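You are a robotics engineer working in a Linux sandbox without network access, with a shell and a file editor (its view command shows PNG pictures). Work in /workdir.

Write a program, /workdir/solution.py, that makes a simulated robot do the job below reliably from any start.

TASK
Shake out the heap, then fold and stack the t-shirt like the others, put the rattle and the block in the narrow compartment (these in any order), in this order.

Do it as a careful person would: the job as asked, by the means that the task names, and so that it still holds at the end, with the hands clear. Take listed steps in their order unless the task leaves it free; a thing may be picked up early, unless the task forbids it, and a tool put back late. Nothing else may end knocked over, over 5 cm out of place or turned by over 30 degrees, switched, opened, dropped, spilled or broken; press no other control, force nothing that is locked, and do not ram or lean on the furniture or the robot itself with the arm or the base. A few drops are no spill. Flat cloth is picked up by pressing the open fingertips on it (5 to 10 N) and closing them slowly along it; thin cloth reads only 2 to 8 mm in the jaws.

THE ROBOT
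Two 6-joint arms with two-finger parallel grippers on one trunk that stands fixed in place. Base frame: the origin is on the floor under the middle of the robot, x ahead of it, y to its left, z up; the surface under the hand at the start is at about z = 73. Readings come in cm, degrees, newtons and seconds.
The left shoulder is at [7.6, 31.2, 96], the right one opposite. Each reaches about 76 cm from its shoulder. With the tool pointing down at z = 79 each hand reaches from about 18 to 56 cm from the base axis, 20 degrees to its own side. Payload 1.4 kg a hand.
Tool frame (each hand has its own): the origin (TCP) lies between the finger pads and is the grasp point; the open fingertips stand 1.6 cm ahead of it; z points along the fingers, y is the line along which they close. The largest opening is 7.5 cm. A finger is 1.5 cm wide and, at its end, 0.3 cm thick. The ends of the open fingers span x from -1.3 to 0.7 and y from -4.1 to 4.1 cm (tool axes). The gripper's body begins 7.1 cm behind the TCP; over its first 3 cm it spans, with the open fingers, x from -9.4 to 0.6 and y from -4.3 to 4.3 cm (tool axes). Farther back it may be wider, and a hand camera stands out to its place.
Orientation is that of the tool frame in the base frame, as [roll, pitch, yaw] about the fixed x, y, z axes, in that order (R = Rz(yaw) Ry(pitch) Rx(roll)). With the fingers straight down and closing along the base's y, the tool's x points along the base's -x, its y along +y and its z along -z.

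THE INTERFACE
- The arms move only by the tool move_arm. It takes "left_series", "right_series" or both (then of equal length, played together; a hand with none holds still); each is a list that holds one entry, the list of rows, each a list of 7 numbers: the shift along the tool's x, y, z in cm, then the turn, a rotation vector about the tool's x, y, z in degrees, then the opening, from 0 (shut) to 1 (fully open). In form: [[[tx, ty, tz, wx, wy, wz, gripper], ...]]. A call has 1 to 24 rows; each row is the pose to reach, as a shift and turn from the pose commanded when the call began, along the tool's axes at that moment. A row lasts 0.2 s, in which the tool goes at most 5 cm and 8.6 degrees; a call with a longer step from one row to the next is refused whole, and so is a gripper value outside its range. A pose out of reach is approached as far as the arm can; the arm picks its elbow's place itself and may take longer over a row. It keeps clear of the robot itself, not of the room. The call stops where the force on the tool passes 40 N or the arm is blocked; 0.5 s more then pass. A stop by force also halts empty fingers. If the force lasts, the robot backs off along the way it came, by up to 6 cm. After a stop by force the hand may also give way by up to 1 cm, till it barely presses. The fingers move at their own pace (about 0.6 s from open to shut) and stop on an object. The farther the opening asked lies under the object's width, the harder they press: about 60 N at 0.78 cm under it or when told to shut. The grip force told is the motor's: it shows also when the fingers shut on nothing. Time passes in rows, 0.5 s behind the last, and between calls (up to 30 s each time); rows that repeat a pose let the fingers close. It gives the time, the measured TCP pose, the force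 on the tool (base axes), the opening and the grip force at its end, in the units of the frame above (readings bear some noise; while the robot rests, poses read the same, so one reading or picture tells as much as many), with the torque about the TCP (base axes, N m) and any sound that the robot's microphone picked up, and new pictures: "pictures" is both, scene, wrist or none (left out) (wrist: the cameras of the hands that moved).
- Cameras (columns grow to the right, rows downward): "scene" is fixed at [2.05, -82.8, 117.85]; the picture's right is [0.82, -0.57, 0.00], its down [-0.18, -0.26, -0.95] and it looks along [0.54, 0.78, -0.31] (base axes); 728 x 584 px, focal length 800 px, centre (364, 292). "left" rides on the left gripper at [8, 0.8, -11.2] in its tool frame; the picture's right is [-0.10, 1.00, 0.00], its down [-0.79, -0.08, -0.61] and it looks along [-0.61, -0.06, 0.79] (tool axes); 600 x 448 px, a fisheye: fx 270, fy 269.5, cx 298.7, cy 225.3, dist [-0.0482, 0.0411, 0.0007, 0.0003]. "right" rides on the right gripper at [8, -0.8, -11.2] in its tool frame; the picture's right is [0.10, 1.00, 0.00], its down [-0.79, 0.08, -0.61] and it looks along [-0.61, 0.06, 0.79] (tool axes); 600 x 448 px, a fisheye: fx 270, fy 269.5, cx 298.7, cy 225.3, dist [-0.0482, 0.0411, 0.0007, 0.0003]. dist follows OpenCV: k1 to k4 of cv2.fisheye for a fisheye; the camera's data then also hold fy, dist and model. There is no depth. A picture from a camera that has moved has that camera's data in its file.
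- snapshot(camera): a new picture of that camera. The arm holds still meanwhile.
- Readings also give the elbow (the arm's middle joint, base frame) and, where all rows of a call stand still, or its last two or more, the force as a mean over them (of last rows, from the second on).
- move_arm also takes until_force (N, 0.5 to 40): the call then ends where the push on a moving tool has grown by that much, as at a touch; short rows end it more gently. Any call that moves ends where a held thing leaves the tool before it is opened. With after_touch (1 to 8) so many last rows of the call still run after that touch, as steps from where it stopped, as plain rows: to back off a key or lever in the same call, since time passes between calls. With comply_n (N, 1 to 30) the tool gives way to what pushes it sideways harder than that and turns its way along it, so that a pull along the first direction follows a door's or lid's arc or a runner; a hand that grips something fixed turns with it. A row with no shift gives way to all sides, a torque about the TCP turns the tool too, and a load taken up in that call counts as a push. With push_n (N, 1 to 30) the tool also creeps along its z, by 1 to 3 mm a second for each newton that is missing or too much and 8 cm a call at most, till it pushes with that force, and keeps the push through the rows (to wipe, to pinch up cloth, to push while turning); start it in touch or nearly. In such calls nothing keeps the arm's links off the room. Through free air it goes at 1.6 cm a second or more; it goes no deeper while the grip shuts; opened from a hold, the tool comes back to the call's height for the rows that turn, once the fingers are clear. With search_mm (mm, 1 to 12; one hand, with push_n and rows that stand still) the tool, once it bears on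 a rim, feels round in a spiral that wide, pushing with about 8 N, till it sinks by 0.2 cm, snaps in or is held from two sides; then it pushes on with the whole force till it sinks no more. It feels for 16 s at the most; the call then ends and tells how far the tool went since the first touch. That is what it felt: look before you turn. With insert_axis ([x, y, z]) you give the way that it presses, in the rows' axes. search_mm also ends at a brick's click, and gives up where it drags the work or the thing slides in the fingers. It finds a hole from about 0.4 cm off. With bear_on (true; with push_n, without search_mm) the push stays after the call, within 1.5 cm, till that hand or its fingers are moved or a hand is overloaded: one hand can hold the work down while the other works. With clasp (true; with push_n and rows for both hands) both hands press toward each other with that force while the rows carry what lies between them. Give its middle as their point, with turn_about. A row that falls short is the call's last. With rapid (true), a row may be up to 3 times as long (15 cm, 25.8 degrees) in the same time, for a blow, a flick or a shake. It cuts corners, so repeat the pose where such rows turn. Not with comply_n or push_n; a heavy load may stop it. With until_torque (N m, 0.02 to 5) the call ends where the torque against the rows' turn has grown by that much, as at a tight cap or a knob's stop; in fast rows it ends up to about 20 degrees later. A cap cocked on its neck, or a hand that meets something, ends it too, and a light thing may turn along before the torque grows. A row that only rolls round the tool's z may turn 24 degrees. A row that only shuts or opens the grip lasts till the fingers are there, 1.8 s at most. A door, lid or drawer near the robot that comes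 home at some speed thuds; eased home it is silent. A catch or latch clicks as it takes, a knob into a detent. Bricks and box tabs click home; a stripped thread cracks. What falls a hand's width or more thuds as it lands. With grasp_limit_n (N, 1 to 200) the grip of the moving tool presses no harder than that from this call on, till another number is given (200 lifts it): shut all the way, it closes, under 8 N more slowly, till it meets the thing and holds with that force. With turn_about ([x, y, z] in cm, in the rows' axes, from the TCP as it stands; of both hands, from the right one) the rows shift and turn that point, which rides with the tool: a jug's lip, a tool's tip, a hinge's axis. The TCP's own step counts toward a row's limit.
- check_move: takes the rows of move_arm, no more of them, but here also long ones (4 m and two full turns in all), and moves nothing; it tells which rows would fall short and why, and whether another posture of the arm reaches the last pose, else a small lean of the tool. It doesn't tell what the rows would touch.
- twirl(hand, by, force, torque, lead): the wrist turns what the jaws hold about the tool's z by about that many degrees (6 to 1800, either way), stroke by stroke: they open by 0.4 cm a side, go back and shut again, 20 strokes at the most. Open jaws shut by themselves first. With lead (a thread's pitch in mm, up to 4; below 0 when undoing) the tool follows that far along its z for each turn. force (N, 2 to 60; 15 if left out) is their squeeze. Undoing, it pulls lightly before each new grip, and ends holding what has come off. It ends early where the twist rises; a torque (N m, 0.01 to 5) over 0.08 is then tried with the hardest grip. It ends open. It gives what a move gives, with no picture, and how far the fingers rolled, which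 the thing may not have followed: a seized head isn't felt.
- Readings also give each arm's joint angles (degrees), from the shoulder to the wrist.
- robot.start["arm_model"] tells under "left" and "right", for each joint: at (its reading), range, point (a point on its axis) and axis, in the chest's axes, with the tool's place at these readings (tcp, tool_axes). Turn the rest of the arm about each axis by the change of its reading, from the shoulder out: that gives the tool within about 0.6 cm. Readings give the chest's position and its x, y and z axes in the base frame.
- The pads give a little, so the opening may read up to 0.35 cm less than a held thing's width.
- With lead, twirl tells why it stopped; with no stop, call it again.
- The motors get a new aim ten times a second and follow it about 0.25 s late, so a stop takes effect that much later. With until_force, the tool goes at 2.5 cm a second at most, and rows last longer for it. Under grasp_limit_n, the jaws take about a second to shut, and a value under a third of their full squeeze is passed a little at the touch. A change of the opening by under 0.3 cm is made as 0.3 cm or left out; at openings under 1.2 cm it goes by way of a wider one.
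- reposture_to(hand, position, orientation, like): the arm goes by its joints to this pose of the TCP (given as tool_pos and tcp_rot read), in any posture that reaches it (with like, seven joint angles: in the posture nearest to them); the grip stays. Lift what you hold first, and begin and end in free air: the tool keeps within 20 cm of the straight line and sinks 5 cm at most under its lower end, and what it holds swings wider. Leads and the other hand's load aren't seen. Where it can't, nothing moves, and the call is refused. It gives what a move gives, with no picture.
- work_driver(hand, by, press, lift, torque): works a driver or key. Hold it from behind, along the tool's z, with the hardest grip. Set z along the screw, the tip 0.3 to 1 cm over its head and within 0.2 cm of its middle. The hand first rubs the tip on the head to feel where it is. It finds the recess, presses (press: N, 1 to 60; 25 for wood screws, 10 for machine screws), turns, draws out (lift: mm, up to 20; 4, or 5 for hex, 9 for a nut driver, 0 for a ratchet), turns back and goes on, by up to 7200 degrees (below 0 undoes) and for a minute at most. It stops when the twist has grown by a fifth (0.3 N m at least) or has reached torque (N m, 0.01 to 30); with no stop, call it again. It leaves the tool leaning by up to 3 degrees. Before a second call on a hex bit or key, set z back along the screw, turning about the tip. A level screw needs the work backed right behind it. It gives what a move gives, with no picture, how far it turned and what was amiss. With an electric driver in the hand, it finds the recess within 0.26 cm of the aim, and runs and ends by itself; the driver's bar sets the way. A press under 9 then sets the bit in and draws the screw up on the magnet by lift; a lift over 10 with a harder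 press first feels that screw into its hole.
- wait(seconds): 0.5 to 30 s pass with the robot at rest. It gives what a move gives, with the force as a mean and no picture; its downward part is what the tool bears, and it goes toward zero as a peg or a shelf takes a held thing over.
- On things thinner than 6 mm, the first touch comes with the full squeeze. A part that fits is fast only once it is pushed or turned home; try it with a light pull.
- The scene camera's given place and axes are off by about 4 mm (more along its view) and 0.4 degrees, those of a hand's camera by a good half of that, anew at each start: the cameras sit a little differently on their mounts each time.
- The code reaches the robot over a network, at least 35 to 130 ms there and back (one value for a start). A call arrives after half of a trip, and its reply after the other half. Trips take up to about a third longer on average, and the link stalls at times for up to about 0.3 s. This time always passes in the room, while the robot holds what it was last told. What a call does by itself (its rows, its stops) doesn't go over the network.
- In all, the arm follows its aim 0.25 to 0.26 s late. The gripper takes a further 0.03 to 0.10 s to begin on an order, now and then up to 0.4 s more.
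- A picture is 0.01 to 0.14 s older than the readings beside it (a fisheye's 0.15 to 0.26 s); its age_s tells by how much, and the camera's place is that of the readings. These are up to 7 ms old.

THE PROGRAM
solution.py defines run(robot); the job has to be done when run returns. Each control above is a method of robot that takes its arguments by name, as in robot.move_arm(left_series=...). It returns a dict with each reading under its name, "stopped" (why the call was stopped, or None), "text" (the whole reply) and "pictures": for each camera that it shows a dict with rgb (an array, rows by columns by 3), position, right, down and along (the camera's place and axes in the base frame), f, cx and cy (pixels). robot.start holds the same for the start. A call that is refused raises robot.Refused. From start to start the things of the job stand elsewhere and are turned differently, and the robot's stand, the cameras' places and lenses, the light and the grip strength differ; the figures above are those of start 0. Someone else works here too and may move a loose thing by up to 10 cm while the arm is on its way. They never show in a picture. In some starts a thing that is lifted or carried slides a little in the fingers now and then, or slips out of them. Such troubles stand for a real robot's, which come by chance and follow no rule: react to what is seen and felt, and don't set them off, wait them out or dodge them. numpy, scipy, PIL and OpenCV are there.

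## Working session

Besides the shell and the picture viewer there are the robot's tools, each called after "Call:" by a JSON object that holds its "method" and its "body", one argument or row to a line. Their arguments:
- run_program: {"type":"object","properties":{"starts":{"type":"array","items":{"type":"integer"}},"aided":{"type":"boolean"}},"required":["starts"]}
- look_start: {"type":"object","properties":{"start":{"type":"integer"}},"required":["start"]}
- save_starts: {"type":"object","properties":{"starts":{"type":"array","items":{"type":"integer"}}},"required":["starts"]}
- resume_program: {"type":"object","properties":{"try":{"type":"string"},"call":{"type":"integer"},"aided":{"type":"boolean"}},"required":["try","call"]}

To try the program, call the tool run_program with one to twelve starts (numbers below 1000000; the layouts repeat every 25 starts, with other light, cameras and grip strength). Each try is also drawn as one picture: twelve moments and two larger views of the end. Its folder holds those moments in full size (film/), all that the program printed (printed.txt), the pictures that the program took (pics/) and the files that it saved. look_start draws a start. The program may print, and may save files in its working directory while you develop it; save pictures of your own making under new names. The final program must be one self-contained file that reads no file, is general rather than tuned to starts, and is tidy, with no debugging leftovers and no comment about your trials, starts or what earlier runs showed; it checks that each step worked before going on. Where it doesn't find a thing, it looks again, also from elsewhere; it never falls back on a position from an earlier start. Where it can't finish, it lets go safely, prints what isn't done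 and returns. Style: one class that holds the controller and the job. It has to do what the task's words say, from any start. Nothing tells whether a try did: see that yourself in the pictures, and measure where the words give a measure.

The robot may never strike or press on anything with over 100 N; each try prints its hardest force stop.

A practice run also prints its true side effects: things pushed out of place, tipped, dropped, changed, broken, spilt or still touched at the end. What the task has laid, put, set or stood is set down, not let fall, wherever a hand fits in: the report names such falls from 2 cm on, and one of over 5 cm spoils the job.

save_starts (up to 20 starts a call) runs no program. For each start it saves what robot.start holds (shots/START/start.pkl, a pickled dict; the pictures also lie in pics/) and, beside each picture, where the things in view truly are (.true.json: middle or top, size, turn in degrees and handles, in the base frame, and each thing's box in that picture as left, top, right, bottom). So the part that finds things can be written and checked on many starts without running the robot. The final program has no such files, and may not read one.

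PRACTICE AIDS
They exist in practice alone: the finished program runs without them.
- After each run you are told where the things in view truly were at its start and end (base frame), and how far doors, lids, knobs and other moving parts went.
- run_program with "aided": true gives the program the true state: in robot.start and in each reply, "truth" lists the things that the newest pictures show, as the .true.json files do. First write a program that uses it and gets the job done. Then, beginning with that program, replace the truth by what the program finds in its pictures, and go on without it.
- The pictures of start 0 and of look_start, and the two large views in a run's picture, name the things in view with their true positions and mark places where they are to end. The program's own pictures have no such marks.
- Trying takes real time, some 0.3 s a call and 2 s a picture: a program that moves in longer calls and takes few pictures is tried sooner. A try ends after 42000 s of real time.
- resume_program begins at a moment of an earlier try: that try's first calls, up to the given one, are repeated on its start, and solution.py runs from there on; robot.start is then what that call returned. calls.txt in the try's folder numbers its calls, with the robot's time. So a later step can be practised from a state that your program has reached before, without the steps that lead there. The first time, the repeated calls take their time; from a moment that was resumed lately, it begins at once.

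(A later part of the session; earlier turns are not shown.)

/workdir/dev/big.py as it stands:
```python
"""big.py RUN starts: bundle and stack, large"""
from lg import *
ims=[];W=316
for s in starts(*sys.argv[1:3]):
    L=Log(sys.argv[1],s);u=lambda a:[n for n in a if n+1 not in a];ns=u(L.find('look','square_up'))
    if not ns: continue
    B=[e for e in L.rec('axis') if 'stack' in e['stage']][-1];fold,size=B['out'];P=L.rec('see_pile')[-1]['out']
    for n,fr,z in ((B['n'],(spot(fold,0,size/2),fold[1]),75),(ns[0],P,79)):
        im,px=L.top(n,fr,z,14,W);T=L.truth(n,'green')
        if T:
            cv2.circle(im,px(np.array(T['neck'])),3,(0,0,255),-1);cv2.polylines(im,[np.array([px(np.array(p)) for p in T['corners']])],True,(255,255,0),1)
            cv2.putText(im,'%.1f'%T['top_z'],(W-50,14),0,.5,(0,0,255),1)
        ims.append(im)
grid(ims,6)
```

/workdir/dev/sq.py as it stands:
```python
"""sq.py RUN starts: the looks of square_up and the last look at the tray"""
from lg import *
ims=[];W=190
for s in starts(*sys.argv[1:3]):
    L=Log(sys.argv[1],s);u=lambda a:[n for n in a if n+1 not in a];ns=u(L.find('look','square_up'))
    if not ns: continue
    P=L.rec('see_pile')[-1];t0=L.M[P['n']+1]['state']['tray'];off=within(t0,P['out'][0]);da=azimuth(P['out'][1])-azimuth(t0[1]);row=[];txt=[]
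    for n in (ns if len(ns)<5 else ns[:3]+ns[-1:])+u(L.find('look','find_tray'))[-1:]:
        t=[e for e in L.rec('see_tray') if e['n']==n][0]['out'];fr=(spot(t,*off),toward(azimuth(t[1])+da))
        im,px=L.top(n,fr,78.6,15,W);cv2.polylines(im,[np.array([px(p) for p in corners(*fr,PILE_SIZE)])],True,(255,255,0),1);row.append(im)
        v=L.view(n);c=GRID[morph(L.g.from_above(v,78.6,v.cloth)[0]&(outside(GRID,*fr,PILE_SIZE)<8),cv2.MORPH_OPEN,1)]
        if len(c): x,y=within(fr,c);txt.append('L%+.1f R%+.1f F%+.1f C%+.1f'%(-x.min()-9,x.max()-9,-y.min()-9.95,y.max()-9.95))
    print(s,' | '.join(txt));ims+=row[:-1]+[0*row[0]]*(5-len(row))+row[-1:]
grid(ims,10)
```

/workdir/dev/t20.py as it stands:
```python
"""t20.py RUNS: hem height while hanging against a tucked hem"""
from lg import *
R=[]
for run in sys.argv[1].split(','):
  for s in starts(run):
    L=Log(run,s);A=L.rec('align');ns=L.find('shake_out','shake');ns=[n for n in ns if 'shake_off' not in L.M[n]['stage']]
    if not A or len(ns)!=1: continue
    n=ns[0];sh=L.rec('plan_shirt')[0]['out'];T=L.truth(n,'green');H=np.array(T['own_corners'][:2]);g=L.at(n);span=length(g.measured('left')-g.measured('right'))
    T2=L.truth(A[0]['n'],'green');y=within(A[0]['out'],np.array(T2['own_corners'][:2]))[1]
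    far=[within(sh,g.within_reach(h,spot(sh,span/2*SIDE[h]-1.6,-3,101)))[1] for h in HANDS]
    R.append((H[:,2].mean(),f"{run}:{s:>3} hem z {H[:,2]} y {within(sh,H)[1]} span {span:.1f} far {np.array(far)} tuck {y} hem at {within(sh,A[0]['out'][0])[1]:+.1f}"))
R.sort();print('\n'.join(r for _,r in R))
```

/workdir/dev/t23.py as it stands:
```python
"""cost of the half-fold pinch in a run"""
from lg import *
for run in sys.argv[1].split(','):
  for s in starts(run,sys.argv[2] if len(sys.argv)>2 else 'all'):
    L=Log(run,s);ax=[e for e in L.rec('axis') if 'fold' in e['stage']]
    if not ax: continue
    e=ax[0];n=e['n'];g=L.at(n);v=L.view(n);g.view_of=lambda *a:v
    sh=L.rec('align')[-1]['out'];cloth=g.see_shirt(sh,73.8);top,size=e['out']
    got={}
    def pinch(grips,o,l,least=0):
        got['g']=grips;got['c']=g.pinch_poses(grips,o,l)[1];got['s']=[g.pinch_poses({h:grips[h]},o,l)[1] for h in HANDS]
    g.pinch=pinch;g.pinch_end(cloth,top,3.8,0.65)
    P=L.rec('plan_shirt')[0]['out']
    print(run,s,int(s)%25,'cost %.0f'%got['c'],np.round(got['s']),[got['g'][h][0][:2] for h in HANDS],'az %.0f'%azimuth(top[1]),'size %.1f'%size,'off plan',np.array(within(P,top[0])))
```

Call:
{"method": "run_program", "body": {
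  "starts": [99,85,61,177,322,62,67,71,75,78,79,80],
  "aided": true
}}

```text
start 99: the program ran to its end; ended at 393 s after 200 calls; force stops 0; side effects: none; picture: runs/028_start99/film.png
truly, at the start (base frame, cm): green baby t-shirt middle [36.6, 13.4, 75.3], its own corners (two of the hem, then the upper outer ends) [[27.5, 12.6, 73.2], [33.7, 5.8, 74.5], [40.9, 3.9, 74.1], [34.4, 23.9, 73.1]], the middle of its top edge [46.8, 8.6, 74.5], 24% lying open; rattle middle [57.2, 55.4, 74.6], turned 93.0 degrees; narrow compartment top [53.1, -25.8, 73.6], turned -110.0 degrees; block middle [26.5, 52.6, 74.9], turned 27.0 degrees; folded baby t-shirt middle [36.3, -20.0, 76.6], turned -109.0 degrees; folded baby t-shirt middle [36.6, -19.7, 74.6], turned -112.0 degrees; wooden gift tray middle [41.0, -21.3, 74.3], turned -110.0 degrees
truly, at the end (base frame, cm): green baby t-shirt middle [35.9, -19.6, 78.9], its own corners (two of the hem, then the upper outer ends) [[44.4, -18.0, 78.3], [38.3, -28.1, 78.3], [41.9, -19.2, 79.3], [40.4, -23.9, 78.3]], the middle of its top edge [45.5, -23.0, 77.2], 30% lying open; rattle middle [51.2, -29.6, 75.2], turned 69.0 degrees; narrow compartment top [53.0, -25.8, 73.6], turned -111.0 degrees; block middle [54.7, -19.5, 75.5], turned -80.0 degrees; folded baby t-shirt middle [35.7, -19.7, 76.6], turned -109.0 degrees; folded baby t-shirt middle [36.6, -19.6, 74.6], turned -112.0 degrees; wooden gift tray middle [40.9, -21.2, 74.3], turned -111.0 degrees
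truly, parts that move: light switch rocker turns from -7 (shut) to 7 (open) degrees: -7 at the start, -7 to -7 on the way, -7 at the end

start 85: the program ran to its end; ended at 310 s after 167 calls; force stops 0; side effects: none; picture: runs/028_start85/film.png
truly, at the start (base frame, cm): green baby t-shirt middle [42.3, -37.8, 75.3], its own corners (two of the hem, then the upper outer ends) [[34.8, -32.6, 73.2], [35.3, -41.8, 74.5], [39.6, -47.9, 74.1], [47.4, -28.3, 73.1]], the middle of its top edge [47.1, -48.0, 74.5], 24% lying open; rattle middle [62.8, -11.0, 74.6], turned -171.0 degrees; narrow compartment top [31.7, -71.7, 73.6], turned -131.0 degrees; block middle [44.6, -7.8, 74.9], turned 160.0 degrees; folded baby t-shirt middle [18.0, -60.4, 76.6], turned -130.0 degrees; folded baby t-shirt middle [18.9, -60.3, 74.6], turned -132.0 degrees; wooden gift tray middle [21.9, -63.3, 74.3], turned -131.0 degrees
truly, at the end (base frame, cm): green baby t-shirt middle [50.5, -25.3, 73.9], its own corners (two of the hem, then the upper outer ends) [[61.5, -6.1, 73.9], [60.4, -12.3, 73.7], [41.6, -32.4, 74.1], [47.2, -35.0, 75.1]], the middle of its top edge [39.9, -37.9, 73.5], 49% lying open; rattle middle [29.2, -74.0, 75.2], turned 49.0 degrees; narrow compartment top [31.7, -71.7, 73.6], turned -131.0 degrees; block middle [35.6, -66.9, 75.5], turned 34.0 degrees; folded baby t-shirt middle [18.0, -60.4, 76.6], turned -130.0 degrees
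truly, parts that move: light switch rocker turns from -7 (shut) to 7 (open) degrees: -7 at the start, -7 to -7 on the way, -7 at the end
fold: the shirt is out of reach
fold: the shirt is out of reach
fold: the shirt is out of reach
Not done: folding and stacking the shirt neatly (the shirt is out of reach).

start 61: the program ran to its end; ended at 427 s after 234 calls; force stops 0; side effects: none; picture: runs/028_start61/film.png
truly, at the start (base frame, cm): green baby t-shirt middle [39.4, 13.1, 75.3], its own corners (two of the hem, then the upper outer ends) [[31.3, 9.0, 73.2], [39.6, 5.1, 74.5], [47.0, 6.0, 74.1], [33.4, 22.1, 73.1]], the middle of its top edge [50.6, 12.6, 74.5], 24% lying open; rattle middle [31.0, 39.5, 74.6], turned -40.0 degrees; narrow compartment top [58.3, -25.9, 73.6], turned -84.0 degrees; block middle [54.8, 29.7, 74.9], turned 136.0 degrees; folded baby t-shirt middle [40.7, -28.1, 76.6], turned -83.0 degrees; folded baby t-shirt middle [41.2, -27.2, 74.6], turned -86.0 degrees; wooden gift tray middle [45.5, -27.2, 74.3], turned -84.0 degrees
truly, at the end (base frame, cm): green baby t-shirt middle [39.0, -27.4, 79.1], its own corners (two of the hem, then the upper outer ends) [[47.3, -21.5, 78.5], [45.9, -28.6, 79.1], [42.4, -25.2, 79.6], [40.4, -27.4, 78.2]], the middle of its top edge [48.8, -26.3, 77.9], 29% lying open; rattle middle [57.6, -29.3, 75.2], turned -83.0 degrees; narrow compartment top [57.8, -25.5, 73.6], turned -83.0 degrees; block middle [56.5, -19.4, 75.5], turned 112.0 degrees; folded baby t-shirt middle [40.2, -27.9, 76.6], turned -82.0 degrees
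truly, parts that move: light switch rocker turns from -7 (shut) to 7 (open) degrees: -7 at the start, -7 to -7 on the way, -7 at the end

start 177: the program ran to its end; ended at 439 s after 228 calls; force stops 0; side effects: none; picture: runs/028_start177/film.png
truly, at the start (base frame, cm): green baby t-shirt middle [39.7, -12.9, 75.3], its own corners (two of the hem, then the upper outer ends) [[30.6, -12.1, 73.2], [35.5, -19.8, 74.5], [42.3, -23.0, 74.1], [39.4, -2.2, 73.1]], the middle of its top edge [48.9, -19.4, 74.5], 24% lying open; rattle middle [43.2, 22.1, 74.6], turned -107.0 degrees; narrow compartment top [50.3, -52.3, 73.6], turned -85.0 degrees; block middle [32.3, 22.9, 74.9], turned 173.0 degrees; folded baby t-shirt middle [32.7, -54.1, 76.6], turned -84.0 degrees; folded baby t-shirt middle [33.2, -53.3, 74.6], turned -87.0 degrees; wooden gift tray middle [37.5, -53.3, 74.3], turned -85.0 degrees; light switch rocker middle [68.6, 32.0, 114.3], turned to -7.0 degrees (shut -7.0, open 7.0)
truly, at the end (base frame, cm): green baby t-shirt middle [31.7, -54.3, 79.1], its own corners (two of the hem, then the upper outer ends) [[39.3, -51.3, 78.7], [38.1, -56.9, 78.3], [38.3, -52.5, 78.2], [28.2, -53.5, 78.2]], the middle of its top edge [41.7, -52.0, 78.4], 28% lying open; rattle middle [50.5, -56.1, 75.2], turned -86.0 degrees; narrow compartment top [50.9, -52.3, 73.6], turned -86.0 degrees; block middle [50.2, -46.0, 75.5], turned 94.0 degrees; folded baby t-shirt middle [33.2, -53.8, 76.6], turned -85.0 degrees; light switch rocker middle [68.6, 32.0, 114.3], turned to -7.0 degrees (shut -7.0, open 7.0)
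truly, parts that move: light switch rocker turns from -7 (shut) to 7 (open) degrees: -7 at the start, -7 to -7 on the way, -7 at the end

start 322: the program ran to its end; ended at 420 s after 215 calls; force stops 0; side effects: none; picture: runs/028_start322/film.png
truly, at the start (base frame, cm): green baby t-shirt middle [47.1, -4.9, 75.3], its own corners (two of the hem, then the upper outer ends) [[38.0, -4.8, 73.2], [43.6, -12.1, 74.5], [50.6, -14.7, 74.1], [45.9, 5.8, 73.1]], the middle of its top edge [56.9, -10.5, 74.5], 24% lying open; rattle middle [40.7, 39.3, 74.6], turned -101.0 degrees; narrow compartment top [65.1, -43.3, 73.6], turned -87.0 degrees; block middle [38.9, 22.0, 74.9], turned -47.0 degrees; folded baby t-shirt middle [47.4, -44.7, 76.6], turned -85.0 degrees; folded baby t-shirt middle [48.0, -44.1, 74.6], turned -88.0 degrees
truly, at the end (base frame, cm): green baby t-shirt middle [47.1, -44.0, 79.0], its own corners (two of the hem, then the upper outer ends) [[55.5, -40.9, 78.8], [53.6, -51.4, 78.2], [53.9, -41.6, 78.5], [43.9, -43.4, 78.2]], the middle of its top edge [57.4, -41.2, 79.1], 28% lying open; rattle middle [64.4, -47.2, 75.2], turned -88.0 degrees; narrow compartment top [64.5, -42.8, 73.6], turned -88.0 degrees; block middle [64.2, -36.8, 75.5], turned -87.0 degrees
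truly, parts that move: light switch rocker turns from -7 (shut) to 7 (open) degrees: -7 at the start, -7 to -7 on the way, -7 at the end

start 62: the program ran to its end; ended at 408 s after 220 calls; force stops 0; side effects: none; picture: runs/028_start62/film.png
truly, at the start (base frame, cm): green baby t-shirt middle [47.9, -0.1, 75.3], its own corners (two of the hem, then the upper outer ends) [[39.1, -2.3, 73.2], [46.2, -8.0, 74.5], [53.7, -8.7, 74.1], [44.1, 10.0, 73.1]], the middle of its top edge [58.7, -3.1, 74.5], 24% lying open; rattle middle [51.4, 37.2, 74.6], turned -173.0 degrees; narrow compartment top [65.9, -32.3, 73.6], turned -84.0 degrees; block middle [38.1, 42.5, 74.9], turned -71.0 degrees; folded baby t-shirt middle [48.3, -34.6, 76.6], turned -83.0 degrees; folded baby t-shirt middle [48.8, -33.7, 74.6], turned -85.0 degrees
truly, at the end (base frame, cm): green baby t-shirt middle [47.1, -33.0, 79.1], its own corners (two of the hem, then the upper outer ends) [[56.7, -29.5, 78.8], [52.1, -39.6, 79.8], [49.9, -27.2, 80.0], [42.8, -33.8, 78.1]], the middle of its top edge [55.5, -30.6, 78.4], 27% lying open; rattle middle [66.2, -35.2, 75.2], turned 98.0 degrees; narrow compartment top [65.6, -31.4, 73.6], turned -83.0 degrees; block middle [64.7, -24.8, 75.5], turned -172.0 degrees
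truly, parts that move: light switch rocker turns from -7 (shut) to 7 (open) degrees: -7 at the start, -7 to -7 on the way, -7 at the end

start 67: the program ran to its end; ended at 381 s after 202 calls; force stops 0; side effects: none; picture: runs/028_start67/film.png
truly, at the start (base frame, cm): green baby t-shirt middle [48.4, 0.1, 75.3], its own corners (two of the hem, then the upper outer ends) [[39.3, 0.2, 73.2], [44.9, -7.1, 74.5], [51.9, -9.7, 74.1], [47.3, 10.8, 73.1]], the middle of its top edge [58.1, -5.5, 74.5], 24% lying open; rattle middle [36.8, 30.0, 74.6], turned 152.0 degrees; narrow compartment top [66.0, -41.6, 73.6], turned -105.0 degrees; block middle [41.2, 45.6, 74.9], turned 61.0 degrees; folded baby t-shirt middle [48.8, -37.3, 76.6], turned -104.0 degrees; folded baby t-shirt middle [49.2, -36.9, 74.6], turned -107.0 degrees; wooden gift tray middle [53.6, -38.2, 74.3], turned -105.0 degrees
truly, at the end (base frame, cm): green baby t-shirt middle [47.7, -37.8, 79.1], its own corners (two of the hem, then the upper outer ends) [[57.1, -38.6, 78.4], [53.7, -40.9, 78.2], [52.2, -34.8, 79.5], [46.9, -39.2, 78.1]], the middle of its top edge [56.9, -40.1, 79.0], 26% lying open; rattle middle [64.5, -45.8, 75.2], turned -104.0 degrees; narrow compartment top [65.6, -41.3, 73.6], turned -104.0 degrees; block middle [66.7, -35.6, 75.5], turned -73.0 degrees; folded baby t-shirt middle [48.3, -37.4, 76.6], turned -103.0 degrees
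truly, parts that move: light switch rocker turns from -7 (shut) to 7 (open) degrees: -7 at the start, -7 to -7 on the way, -7 at the end

start 71: the program ran to its end; ended at 481 s after 256 calls; force stops 0; side effects: none; picture: runs/028_start71/film.png
truly, at the start (base frame, cm): green baby t-shirt middle [34.6, -14.1, 75.3], its own corners (two of the hem, then the upper outer ends) [[25.5, -13.2, 73.2], [30.3, -21.0, 74.5], [37.1, -24.2, 74.1], [34.4, -3.4, 73.1]], the middle of its top edge [43.7, -20.6, 74.5], 24% lying open; rattle middle [48.5, 19.7, 74.6], turned -20.0 degrees; narrow compartment top [50.2, -55.7, 73.6], turned -101.0 degrees; block middle [58.2, 29.9, 74.9], turned 85.0 degrees; folded baby t-shirt middle [32.7, -52.8, 76.6], turned -100.0 degrees; folded baby t-shirt middle [33.2, -52.4, 74.6], turned -102.0 degrees; wooden gift tray middle [37.5, -53.3, 74.3], turned -101.0 degrees
truly, at the end (base frame, cm): green baby t-shirt middle [32.8, -52.0, 79.0], its own corners (two of the hem, then the upper outer ends) [[39.8, -49.7, 78.5], [39.6, -58.1, 78.5], [38.8, -51.2, 79.0], [32.3, -49.8, 78.2]], the middle of its top edge [42.4, -54.0, 77.6], 28% lying open; rattle middle [49.4, -59.0, 75.2], turned 80.0 degrees; narrow compartment top [49.8, -55.2, 73.6], turned -101.0 degrees; block middle [51.7, -49.0, 75.5], turned 5.0 degrees
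truly, parts that move: light switch rocker turns from -7 (shut) to 7 (open) degrees: -7 at the start, -7 to -7 on the way, -7 at the end

start 75: the program ran to its end; ended at 447 s after 245 calls; force stops 0; side effects: none; picture: runs/028_start75/film.png
truly, at the start (base frame, cm): green baby t-shirt middle [44.4, 3.1, 75.3], its own corners (two of the hem, then the upper outer ends) [[35.4, 2.1, 73.2], [41.7, -4.5, 74.5], [49.0, -6.2, 74.1], [41.9, 13.6, 73.1]], the middle of its top edge [54.7, -1.3, 74.5], 24% lying open; rattle middle [42.5, 17.4, 74.6], turned -37.0 degrees; narrow compartment top [62.3, -28.6, 73.6], turned -84.0 degrees; block middle [57.9, 27.3, 74.9], turned 166.0 degrees; folded baby t-shirt middle [44.7, -30.8, 76.6], turned -83.0 degrees; folded baby t-shirt middle [45.2, -29.9, 74.6], turned -86.0 degrees; wooden gift tray middle [49.5, -29.9, 74.3], turned -84.0 degrees
truly, at the end (base frame, cm): green baby t-shirt middle [41.6, -31.6, 79.0], its own corners (two of the hem, then the upper outer ends) [[50.4, -28.3, 78.9], [50.9, -36.3, 79.5], [44.9, -27.6, 79.6], [39.5, -35.1, 78.5]], the middle of its top edge [48.9, -32.9, 78.2], 25% lying open; rattle middle [59.9, -33.9, 75.2], turned -86.0 degrees; narrow compartment top [60.8, -29.7, 73.6], turned -86.0 degrees; block middle [59.6, -24.0, 75.5], turned 95.0 degrees; folded baby t-shirt middle [43.1, -31.4, 76.6], turned -85.0 degrees
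truly, parts that move: light switch rocker turns from -7 (shut) to 7 (open) degrees: -7 at the start, -7 to -7 on the way, -7 at the end

start 78: the program ran to its end; ended at 417 s after 216 calls; force stops 0; side effects: none; picture: runs/028_start78/film.png
truly, at the start (base frame, cm): green baby t-shirt middle [30.7, -10.5, 75.3], its own corners (two of the hem, then the upper outer ends) [[21.6, -10.7, 73.2], [27.3, -17.8, 74.5], [34.4, -20.2, 74.1], [29.3, 0.1, 73.1]], the middle of its top edge [40.6, -15.9, 74.5], 24% lying open; rattle middle [40.9, 24.5, 74.6], turned 109.0 degrees; narrow compartment top [55.1, -43.7, 73.6], turned -85.0 degrees; block middle [29.3, 21.2, 74.9], turned 170.0 degrees; folded baby t-shirt middle [37.4, -45.6, 76.6], turned -84.0 degrees; folded baby t-shirt middle [37.9, -44.8, 74.6], turned -86.0 degrees; wooden gift tray middle [42.2, -44.8, 74.3], turned -85.0 degrees
truly, at the end (base frame, cm): green baby t-shirt middle [36.3, -45.9, 79.0], its own corners (two of the hem, then the upper outer ends) [[42.3, -43.7, 78.3], [40.3, -48.8, 78.4], [43.9, -45.5, 78.2], [39.9, -42.7, 79.1]], the middle of its top edge [46.4, -44.8, 77.8], 29% lying open; rattle middle [54.6, -48.3, 75.2], turned 94.0 degrees; narrow compartment top [55.1, -43.7, 73.6], turned -86.0 degrees; block middle [54.3, -38.0, 75.5], turned 94.0 degrees; folded baby t-shirt middle [37.4, -45.2, 76.6], turned -84.0 degrees; folded baby t-shirt middle [38.0, -44.6, 74.6], turned -87.0 degrees; wooden gift tray middle [42.3, -44.6, 74.3], turned -86.0 degrees
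truly, parts that move: light switch rocker turns from -7 (shut) to 7 (open) degrees: -7 at the start, -7 to -7 on the way, -7 at the end; door lever turns from 0 (shut) to 40 (open) degrees: -0 at the start, -0 to -0 on the way, -0 at the end

start 79: the program ran to its end; ended at 407 s after 197 calls; force stops 0; side effects: none; picture: runs/028_start79/film.png
truly, at the start (base frame, cm): green baby t-shirt middle [35.3, -29.8, 75.3], its own corners (two of the hem, then the upper outer ends) [[26.6, -27.1, 73.2], [29.8, -35.7, 74.5], [35.8, -40.2, 74.1], [37.2, -19.2, 73.1]], the middle of its top edge [43.0, -38.0, 74.5], 24% lying open; rattle middle [70.5, -25.7, 74.6], turned -153.0 degrees; narrow compartment top [28.3, -63.4, 73.6], turned -127.0 degrees; block middle [71.0, 4.4, 74.9], turned -92.0 degrees; folded baby t-shirt middle [14.0, -53.0, 76.6], turned -126.0 degrees; folded baby t-shirt middle [14.9, -52.7, 74.6], turned -128.0 degrees; wooden gift tray middle [18.1, -55.7, 74.3], turned -127.0 degrees
truly, at the end (base frame, cm): green baby t-shirt middle [13.5, -57.0, 78.9], its own corners (two of the hem, then the upper outer ends) [[20.7, -53.5, 78.2], [14.6, -59.1, 78.2], [21.7, -58.2, 78.2], [19.3, -53.1, 78.5]], the middle of its top edge [23.9, -58.9, 76.7], 31% lying open; rattle middle [30.6, -63.7, 75.2], turned 76.0 degrees; narrow compartment top [31.2, -60.8, 73.6], turned -105.0 degrees; block middle [32.8, -54.1, 75.5], turned 167.0 degrees; folded baby t-shirt middle [13.7, -56.1, 76.6], turned -100.0 degrees; folded baby t-shirt middle [14.4, -56.3, 74.6], turned -106.0 degrees; wooden gift tray middle [18.8, -57.5, 74.3], turned -105.0 degrees
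truly, parts that move: light switch rocker turns from -7 (shut) to 7 (open) degrees: -7 at the start, -7 to -7 on the way, -7 at the end

start 80: the program ran to its end; ended at 401 s after 221 calls; force stops 0; side effects: none; picture: runs/028_start80/film.png
truly, at the start (base frame, cm): green baby t-shirt middle [48.0, -10.4, 75.3], its own corners (two of the hem, then the upper outer ends) [[39.3, -12.9, 73.2], [46.6, -18.3, 74.5], [54.1, -18.8, 74.1], [43.9, -0.5, 73.1]], the middle of its top edge [58.9, -13.1, 74.5], 24% lying open; rattle middle [55.7, 19.2, 74.6], turned -28.0 degrees; narrow compartment top [65.6, -50.8, 73.6], turned -101.0 degrees; block middle [40.2, 23.2, 74.9], turned 59.0 degrees; folded baby t-shirt middle [48.1, -47.8, 76.6], turned -100.0 degrees; folded baby t-shirt middle [48.6, -47.4, 74.6], turned -102.0 degrees; wooden gift tray middle [53.0, -48.3, 74.3], turned -101.0 degrees
truly, at the end (base frame, cm): green baby t-shirt middle [47.2, -46.9, 78.9], its own corners (two of the hem, then the upper outer ends) [[58.4, -45.7, 78.7], [54.6, -52.8, 78.9], [52.1, -42.7, 79.0], [44.3, -46.4, 78.1]], the middle of its top edge [56.1, -48.3, 78.4], 28% lying open; rattle middle [64.3, -54.7, 75.2], turned 78.0 degrees; narrow compartment top [65.5, -50.5, 73.6], turned -102.0 degrees; block middle [66.5, -44.3, 75.5], turned 4.0 degrees
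truly, parts that move: light switch rocker turns from -7 (shut) to 7 (open) degrees: -7 at the start, -7 to -7 on the way, -7 at the end
```

```bash
cd /workdir/dev; python t23.py 028 85,79; python t24.py 028; python t20.py 028; python fv.py 028 all
```

```text
028 85 10 cost 10006 [9903.    2.] [array([ 37.3, -32.4]), array([ 46.1, -39.7])] az 54 size 41.1 off plan [-4.9 41. ]
028 79 4 cost 46 [20.  3.] [array([ 35.3, -28.9]), array([ 43.8, -36.4])] az 49 size 40.2 off plan [-0.9 39.4]
028 79 4 dist 65.8 [(1.0, 42, -25), (2.75, 46, -30), (4.25, 50, -30)] plan margin 2.2 grip in plan [ 5.3 35.3]
028 85 10 dist 69.8 [(-3.25, 42, -30), (-1.75, 46, -30), (-0.25, 50, -30)] plan margin 1.8 grip in plan [ 1.8 36.6]
028: 62 hem z [82.2 82.6] y [19.6 21.2] span 44.2 far [-3. -3.] tuck [-0.   0.3] hem at +1.1
028:322 hem z [82.7 83.1] y [19.8 19.9] span 45.4 far [-3. -3.] tuck [-0.6 -1.5] hem at +1.8
028: 78 hem z [82.2 84. ] y [20.  19.2] span 44.8 far [-3. -3.] tuck [-0.2 -0.1] hem at -0.5
028: 99 hem z [83.3 83.4] y [24.  21.5] span 44.5 far [-3. -3.] tuck [0.2 0.4] hem at +1.3
028: 71 hem z [83.3 83.6] y [20.1 18.8] span 44.7 far [-3. -3.] tuck [ 0.2 -0.4] hem at +1.5
028: 61 hem z [83.5 83.7] y [20.2 20. ] span 44.4 far [-3. -3.] tuck [-0.1  0.1] hem at +1.1
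028: 67 hem z [83.8 84. ] y [20.3 17.9] span 44.2 far [-3. -3.] tuck [-0.1 -0.2] hem at +2.0
028: 75 hem z [83.5 84.7] y [18.8 18. ] span 44.7 far [-3. -3.] tuck [-0.   0.5] hem at +1.1
028: 80 hem z [83.2 85.1] y [18.2 20.3] span 44.2 far [-3. -3.] tuck [-0.4 -0.8] hem at +0.4
028:177 hem z [84.3 84.4] y [16.7 22.8] span 45.1 far [-3. -3.] tuck [-0.2 -0.2] hem at +1.3
028: 79 hem z [84.9 84.9] y [19.8 17.7] span 44.6 far [-3.  -1.5] tuck [0.5 0.2] hem at +0.2
028: 85 hem z [86.3 84.8] y [20.8 17.1] span 41.8 far [-3.  -2.3] tuck [-0.1 -0.1] hem at +1.8
```

View /tmp/v.png

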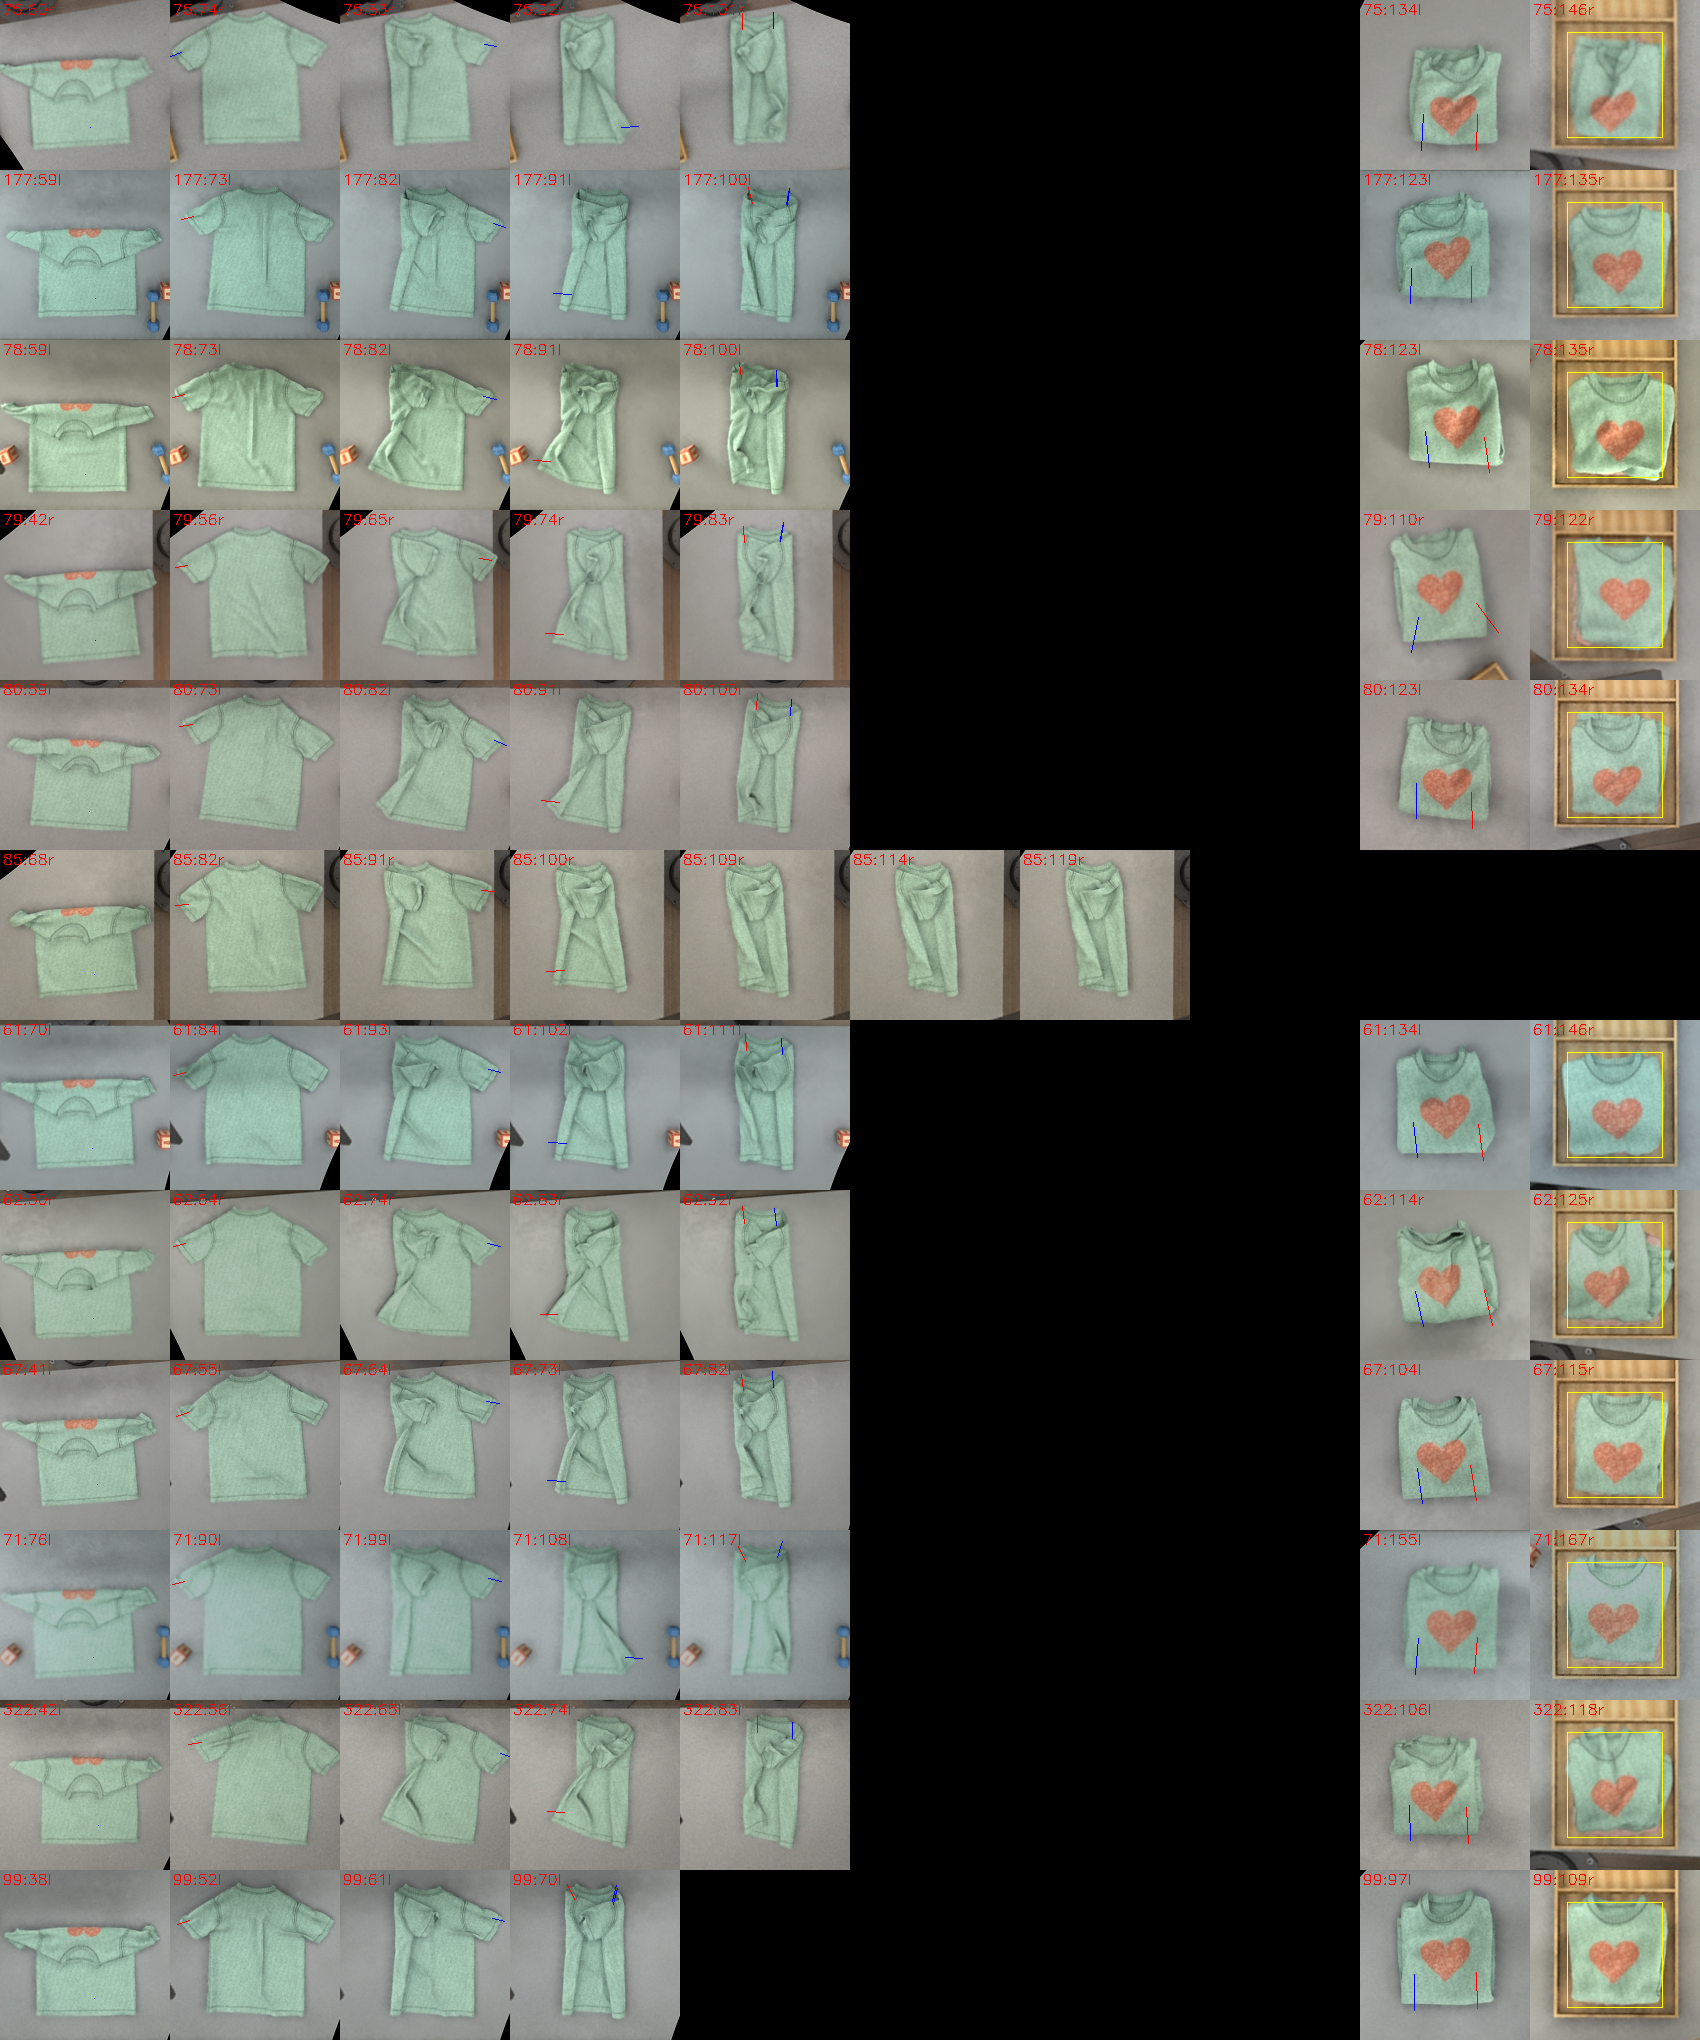

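```bash
cd /workdir/dev; python hf.py 028; python sq.py 028 all; python big.py 028 all
```

```text
028  75 len 38.8 n[-0.9  1.9] x1 w0.26/0.26 rel[-1.2 -1. ] | over f[ 0.1 -3.9] rel[ 0. -2.] | rls[0.6 4.1] end[ 0.8 -1.8] dhem[ 0.5 -1.4] crease 19.4 size 18.9
028 177 len 39.3 n[-0.6  1.2] x1 w0.21/0.36 rel[-0.9 -2. ] | over f[ 0.9 -4.7] rel[-1.5 -1.8] | rls[0.7 6.9] end[0.1 0.4] dhem[-1.  -1.1] crease 18.5 size 19.8
028  78 len 38.8 n[0.  1.1] x1 w0.44/0.36 rel[-0.5 -2.4] | over f[ 0.3 -4.5] rel[-0.1 -1.8] | rls[-0.4  6.4] end[-0.2  0.1] dhem[-0.4 -0.7] crease 19.7 size 21.1
028  79 len 40.2 n[-0.4  1.3] x2 w0.24/0.42 rel[ 0.2 -2.5] | over f[ 0.2 -4.6] rel[ 0.  -2.4] | rls[-0.9  8.5] end[-0.6  1.5] dhem[-1.3 -1.8] crease 19.4 size 20.9
028  80 len 40.3 n[-0.1  2.8] x1 w0.2/0.37 rel[-0.2 -1.2] | over f[ 0.4 -5. ] rel[ 0.2 -1. ] | rls[0.3 3.8] end[ 0.9 -2.1] dhem[ 0.1 -1.4] crease 20.9 size 19.5
028  61 len 40.6 n[0.1 2.1] x1 w0.27/0.27 rel[-0.4 -2.1] | over f[ 0.6 -5. ] rel[-0.  -1.9] | rls[0.2 6.2] end[ 0.8 -0.6] dhem[-0.9 -1.2] crease 19.9 size 20.6
028  62 len 40.9 n[-1.2  2.1] x1 w0.23/0.3 rel[-1.4 -0.2] | over f[ 0.2 -4.9] rel[-1.4 -0.8] | rls[0.4 0.7] end[-0.8 -5.1] dhem[ 0.1 -0.7] crease 20.1 size 19.5
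028  67 len 39.9 n[-0.3  1.9] x1 w0.23/0.3 rel[-0.6 -0.7] | over f[ 0.5 -4.6] rel[-0.6 -0.4] | rls[0.1 4. ] end[-0. -1.] dhem[-0.8 -0.7] crease 20.0 size 20.0
028  71 len 38.0 n[-0.6  1.4] x1 w0.25/0.32 rel[-1.  -1.9] | over f[ 0.9 -3.6] rel[-1.7 -1.1] | rls[0.3 6.1] end[-0.6  1.3] dhem[-0.1 -1.3] crease 18.6 size 20.5
028 322 len 39.2 n[-1.6  1.5] x1 w0.36/0.29 rel[-1.2 -0.6] | over f[ 0.1 -4.5] rel[-1.3 -1.1] | rls[0.  6.4] end[-1.1  0.7] dhem[-0.5 -0.6] crease 19.0 size 19.2
028  99 len 39.7 n[-0.3  2. ] x2 w0.43/0.32 rel[-0.4 -2.5] | over f[ 0.5 -4.6] rel[-0.2 -2.7] | rls[-0.3  9. ] end[-0.   1.7] dhem[-0.1 -1.5] crease 18.9 size 21.5
75 L-0.6 R+0.5 F+0.1 C-0.8 | L-0.5 R+0.5 F-0.1 C-0.6
177 L+0.0 R+1.3 F+0.5 C-0.2 | L+0.0 R+0.7 F+0.5 C-0.2 | L-0.2 R+1.1 F+0.4 C-0.2
78 L+0.1 R+1.8 F+0.6 C+0.1 | L+0.4 R+1.5 F+0.6 C+0.0 | L+0.4 R+1.5 F+0.6 C-0.0 | L+0.1 R+1.3 F+0.5 C-0.1
79 L-1.2 R+1.7 F+0.2 C+1.1 | L-0.1 R+0.5 F+0.6 C+0.8 | L+0.1 R+0.3 F+0.6 C+1.1
80 L-0.4 R+0.9 F-0.6 C+0.1 | L-0.4 R+0.5 F-0.9 C+0.0
61 L+1.2 R-0.1 F-0.4 C-0.3 | L+1.3 R-0.1 F-0.2 C-0.5
62 L+0.8 R+1.9 F-1.3 C+0.5 | L+1.0 R+1.0 F-1.2 C+0.3 | L+1.0 R+1.0 F-1.4 C+0.6
67 L-0.9 R+0.7 F-0.3 C+0.1 | L-1.0 R+0.8 F-0.5 C+0.2
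71 L+0.1 R-0.1 F-1.2 C+0.9 | L+0.1 R-0.5 F-1.1 C+0.8 | L+0.4 R+1.0 F-1.2 C+0.9
322 L+0.6 R+1.6 F-1.5 C+1.2 | L+0.6 R+1.5 F-1.5 C+1.0 | L+0.6 R+1.4 F-1.6 C+1.1 | L+0.1 R+1.2 F-1.9 C+1.4
99 L+0.6 R+0.3 F-0.4 C+1.3 | L+0.7 R+0.3 F+0.0 C+0.5 | L+1.0 R+0.2 F-0.1 C-0.0
```

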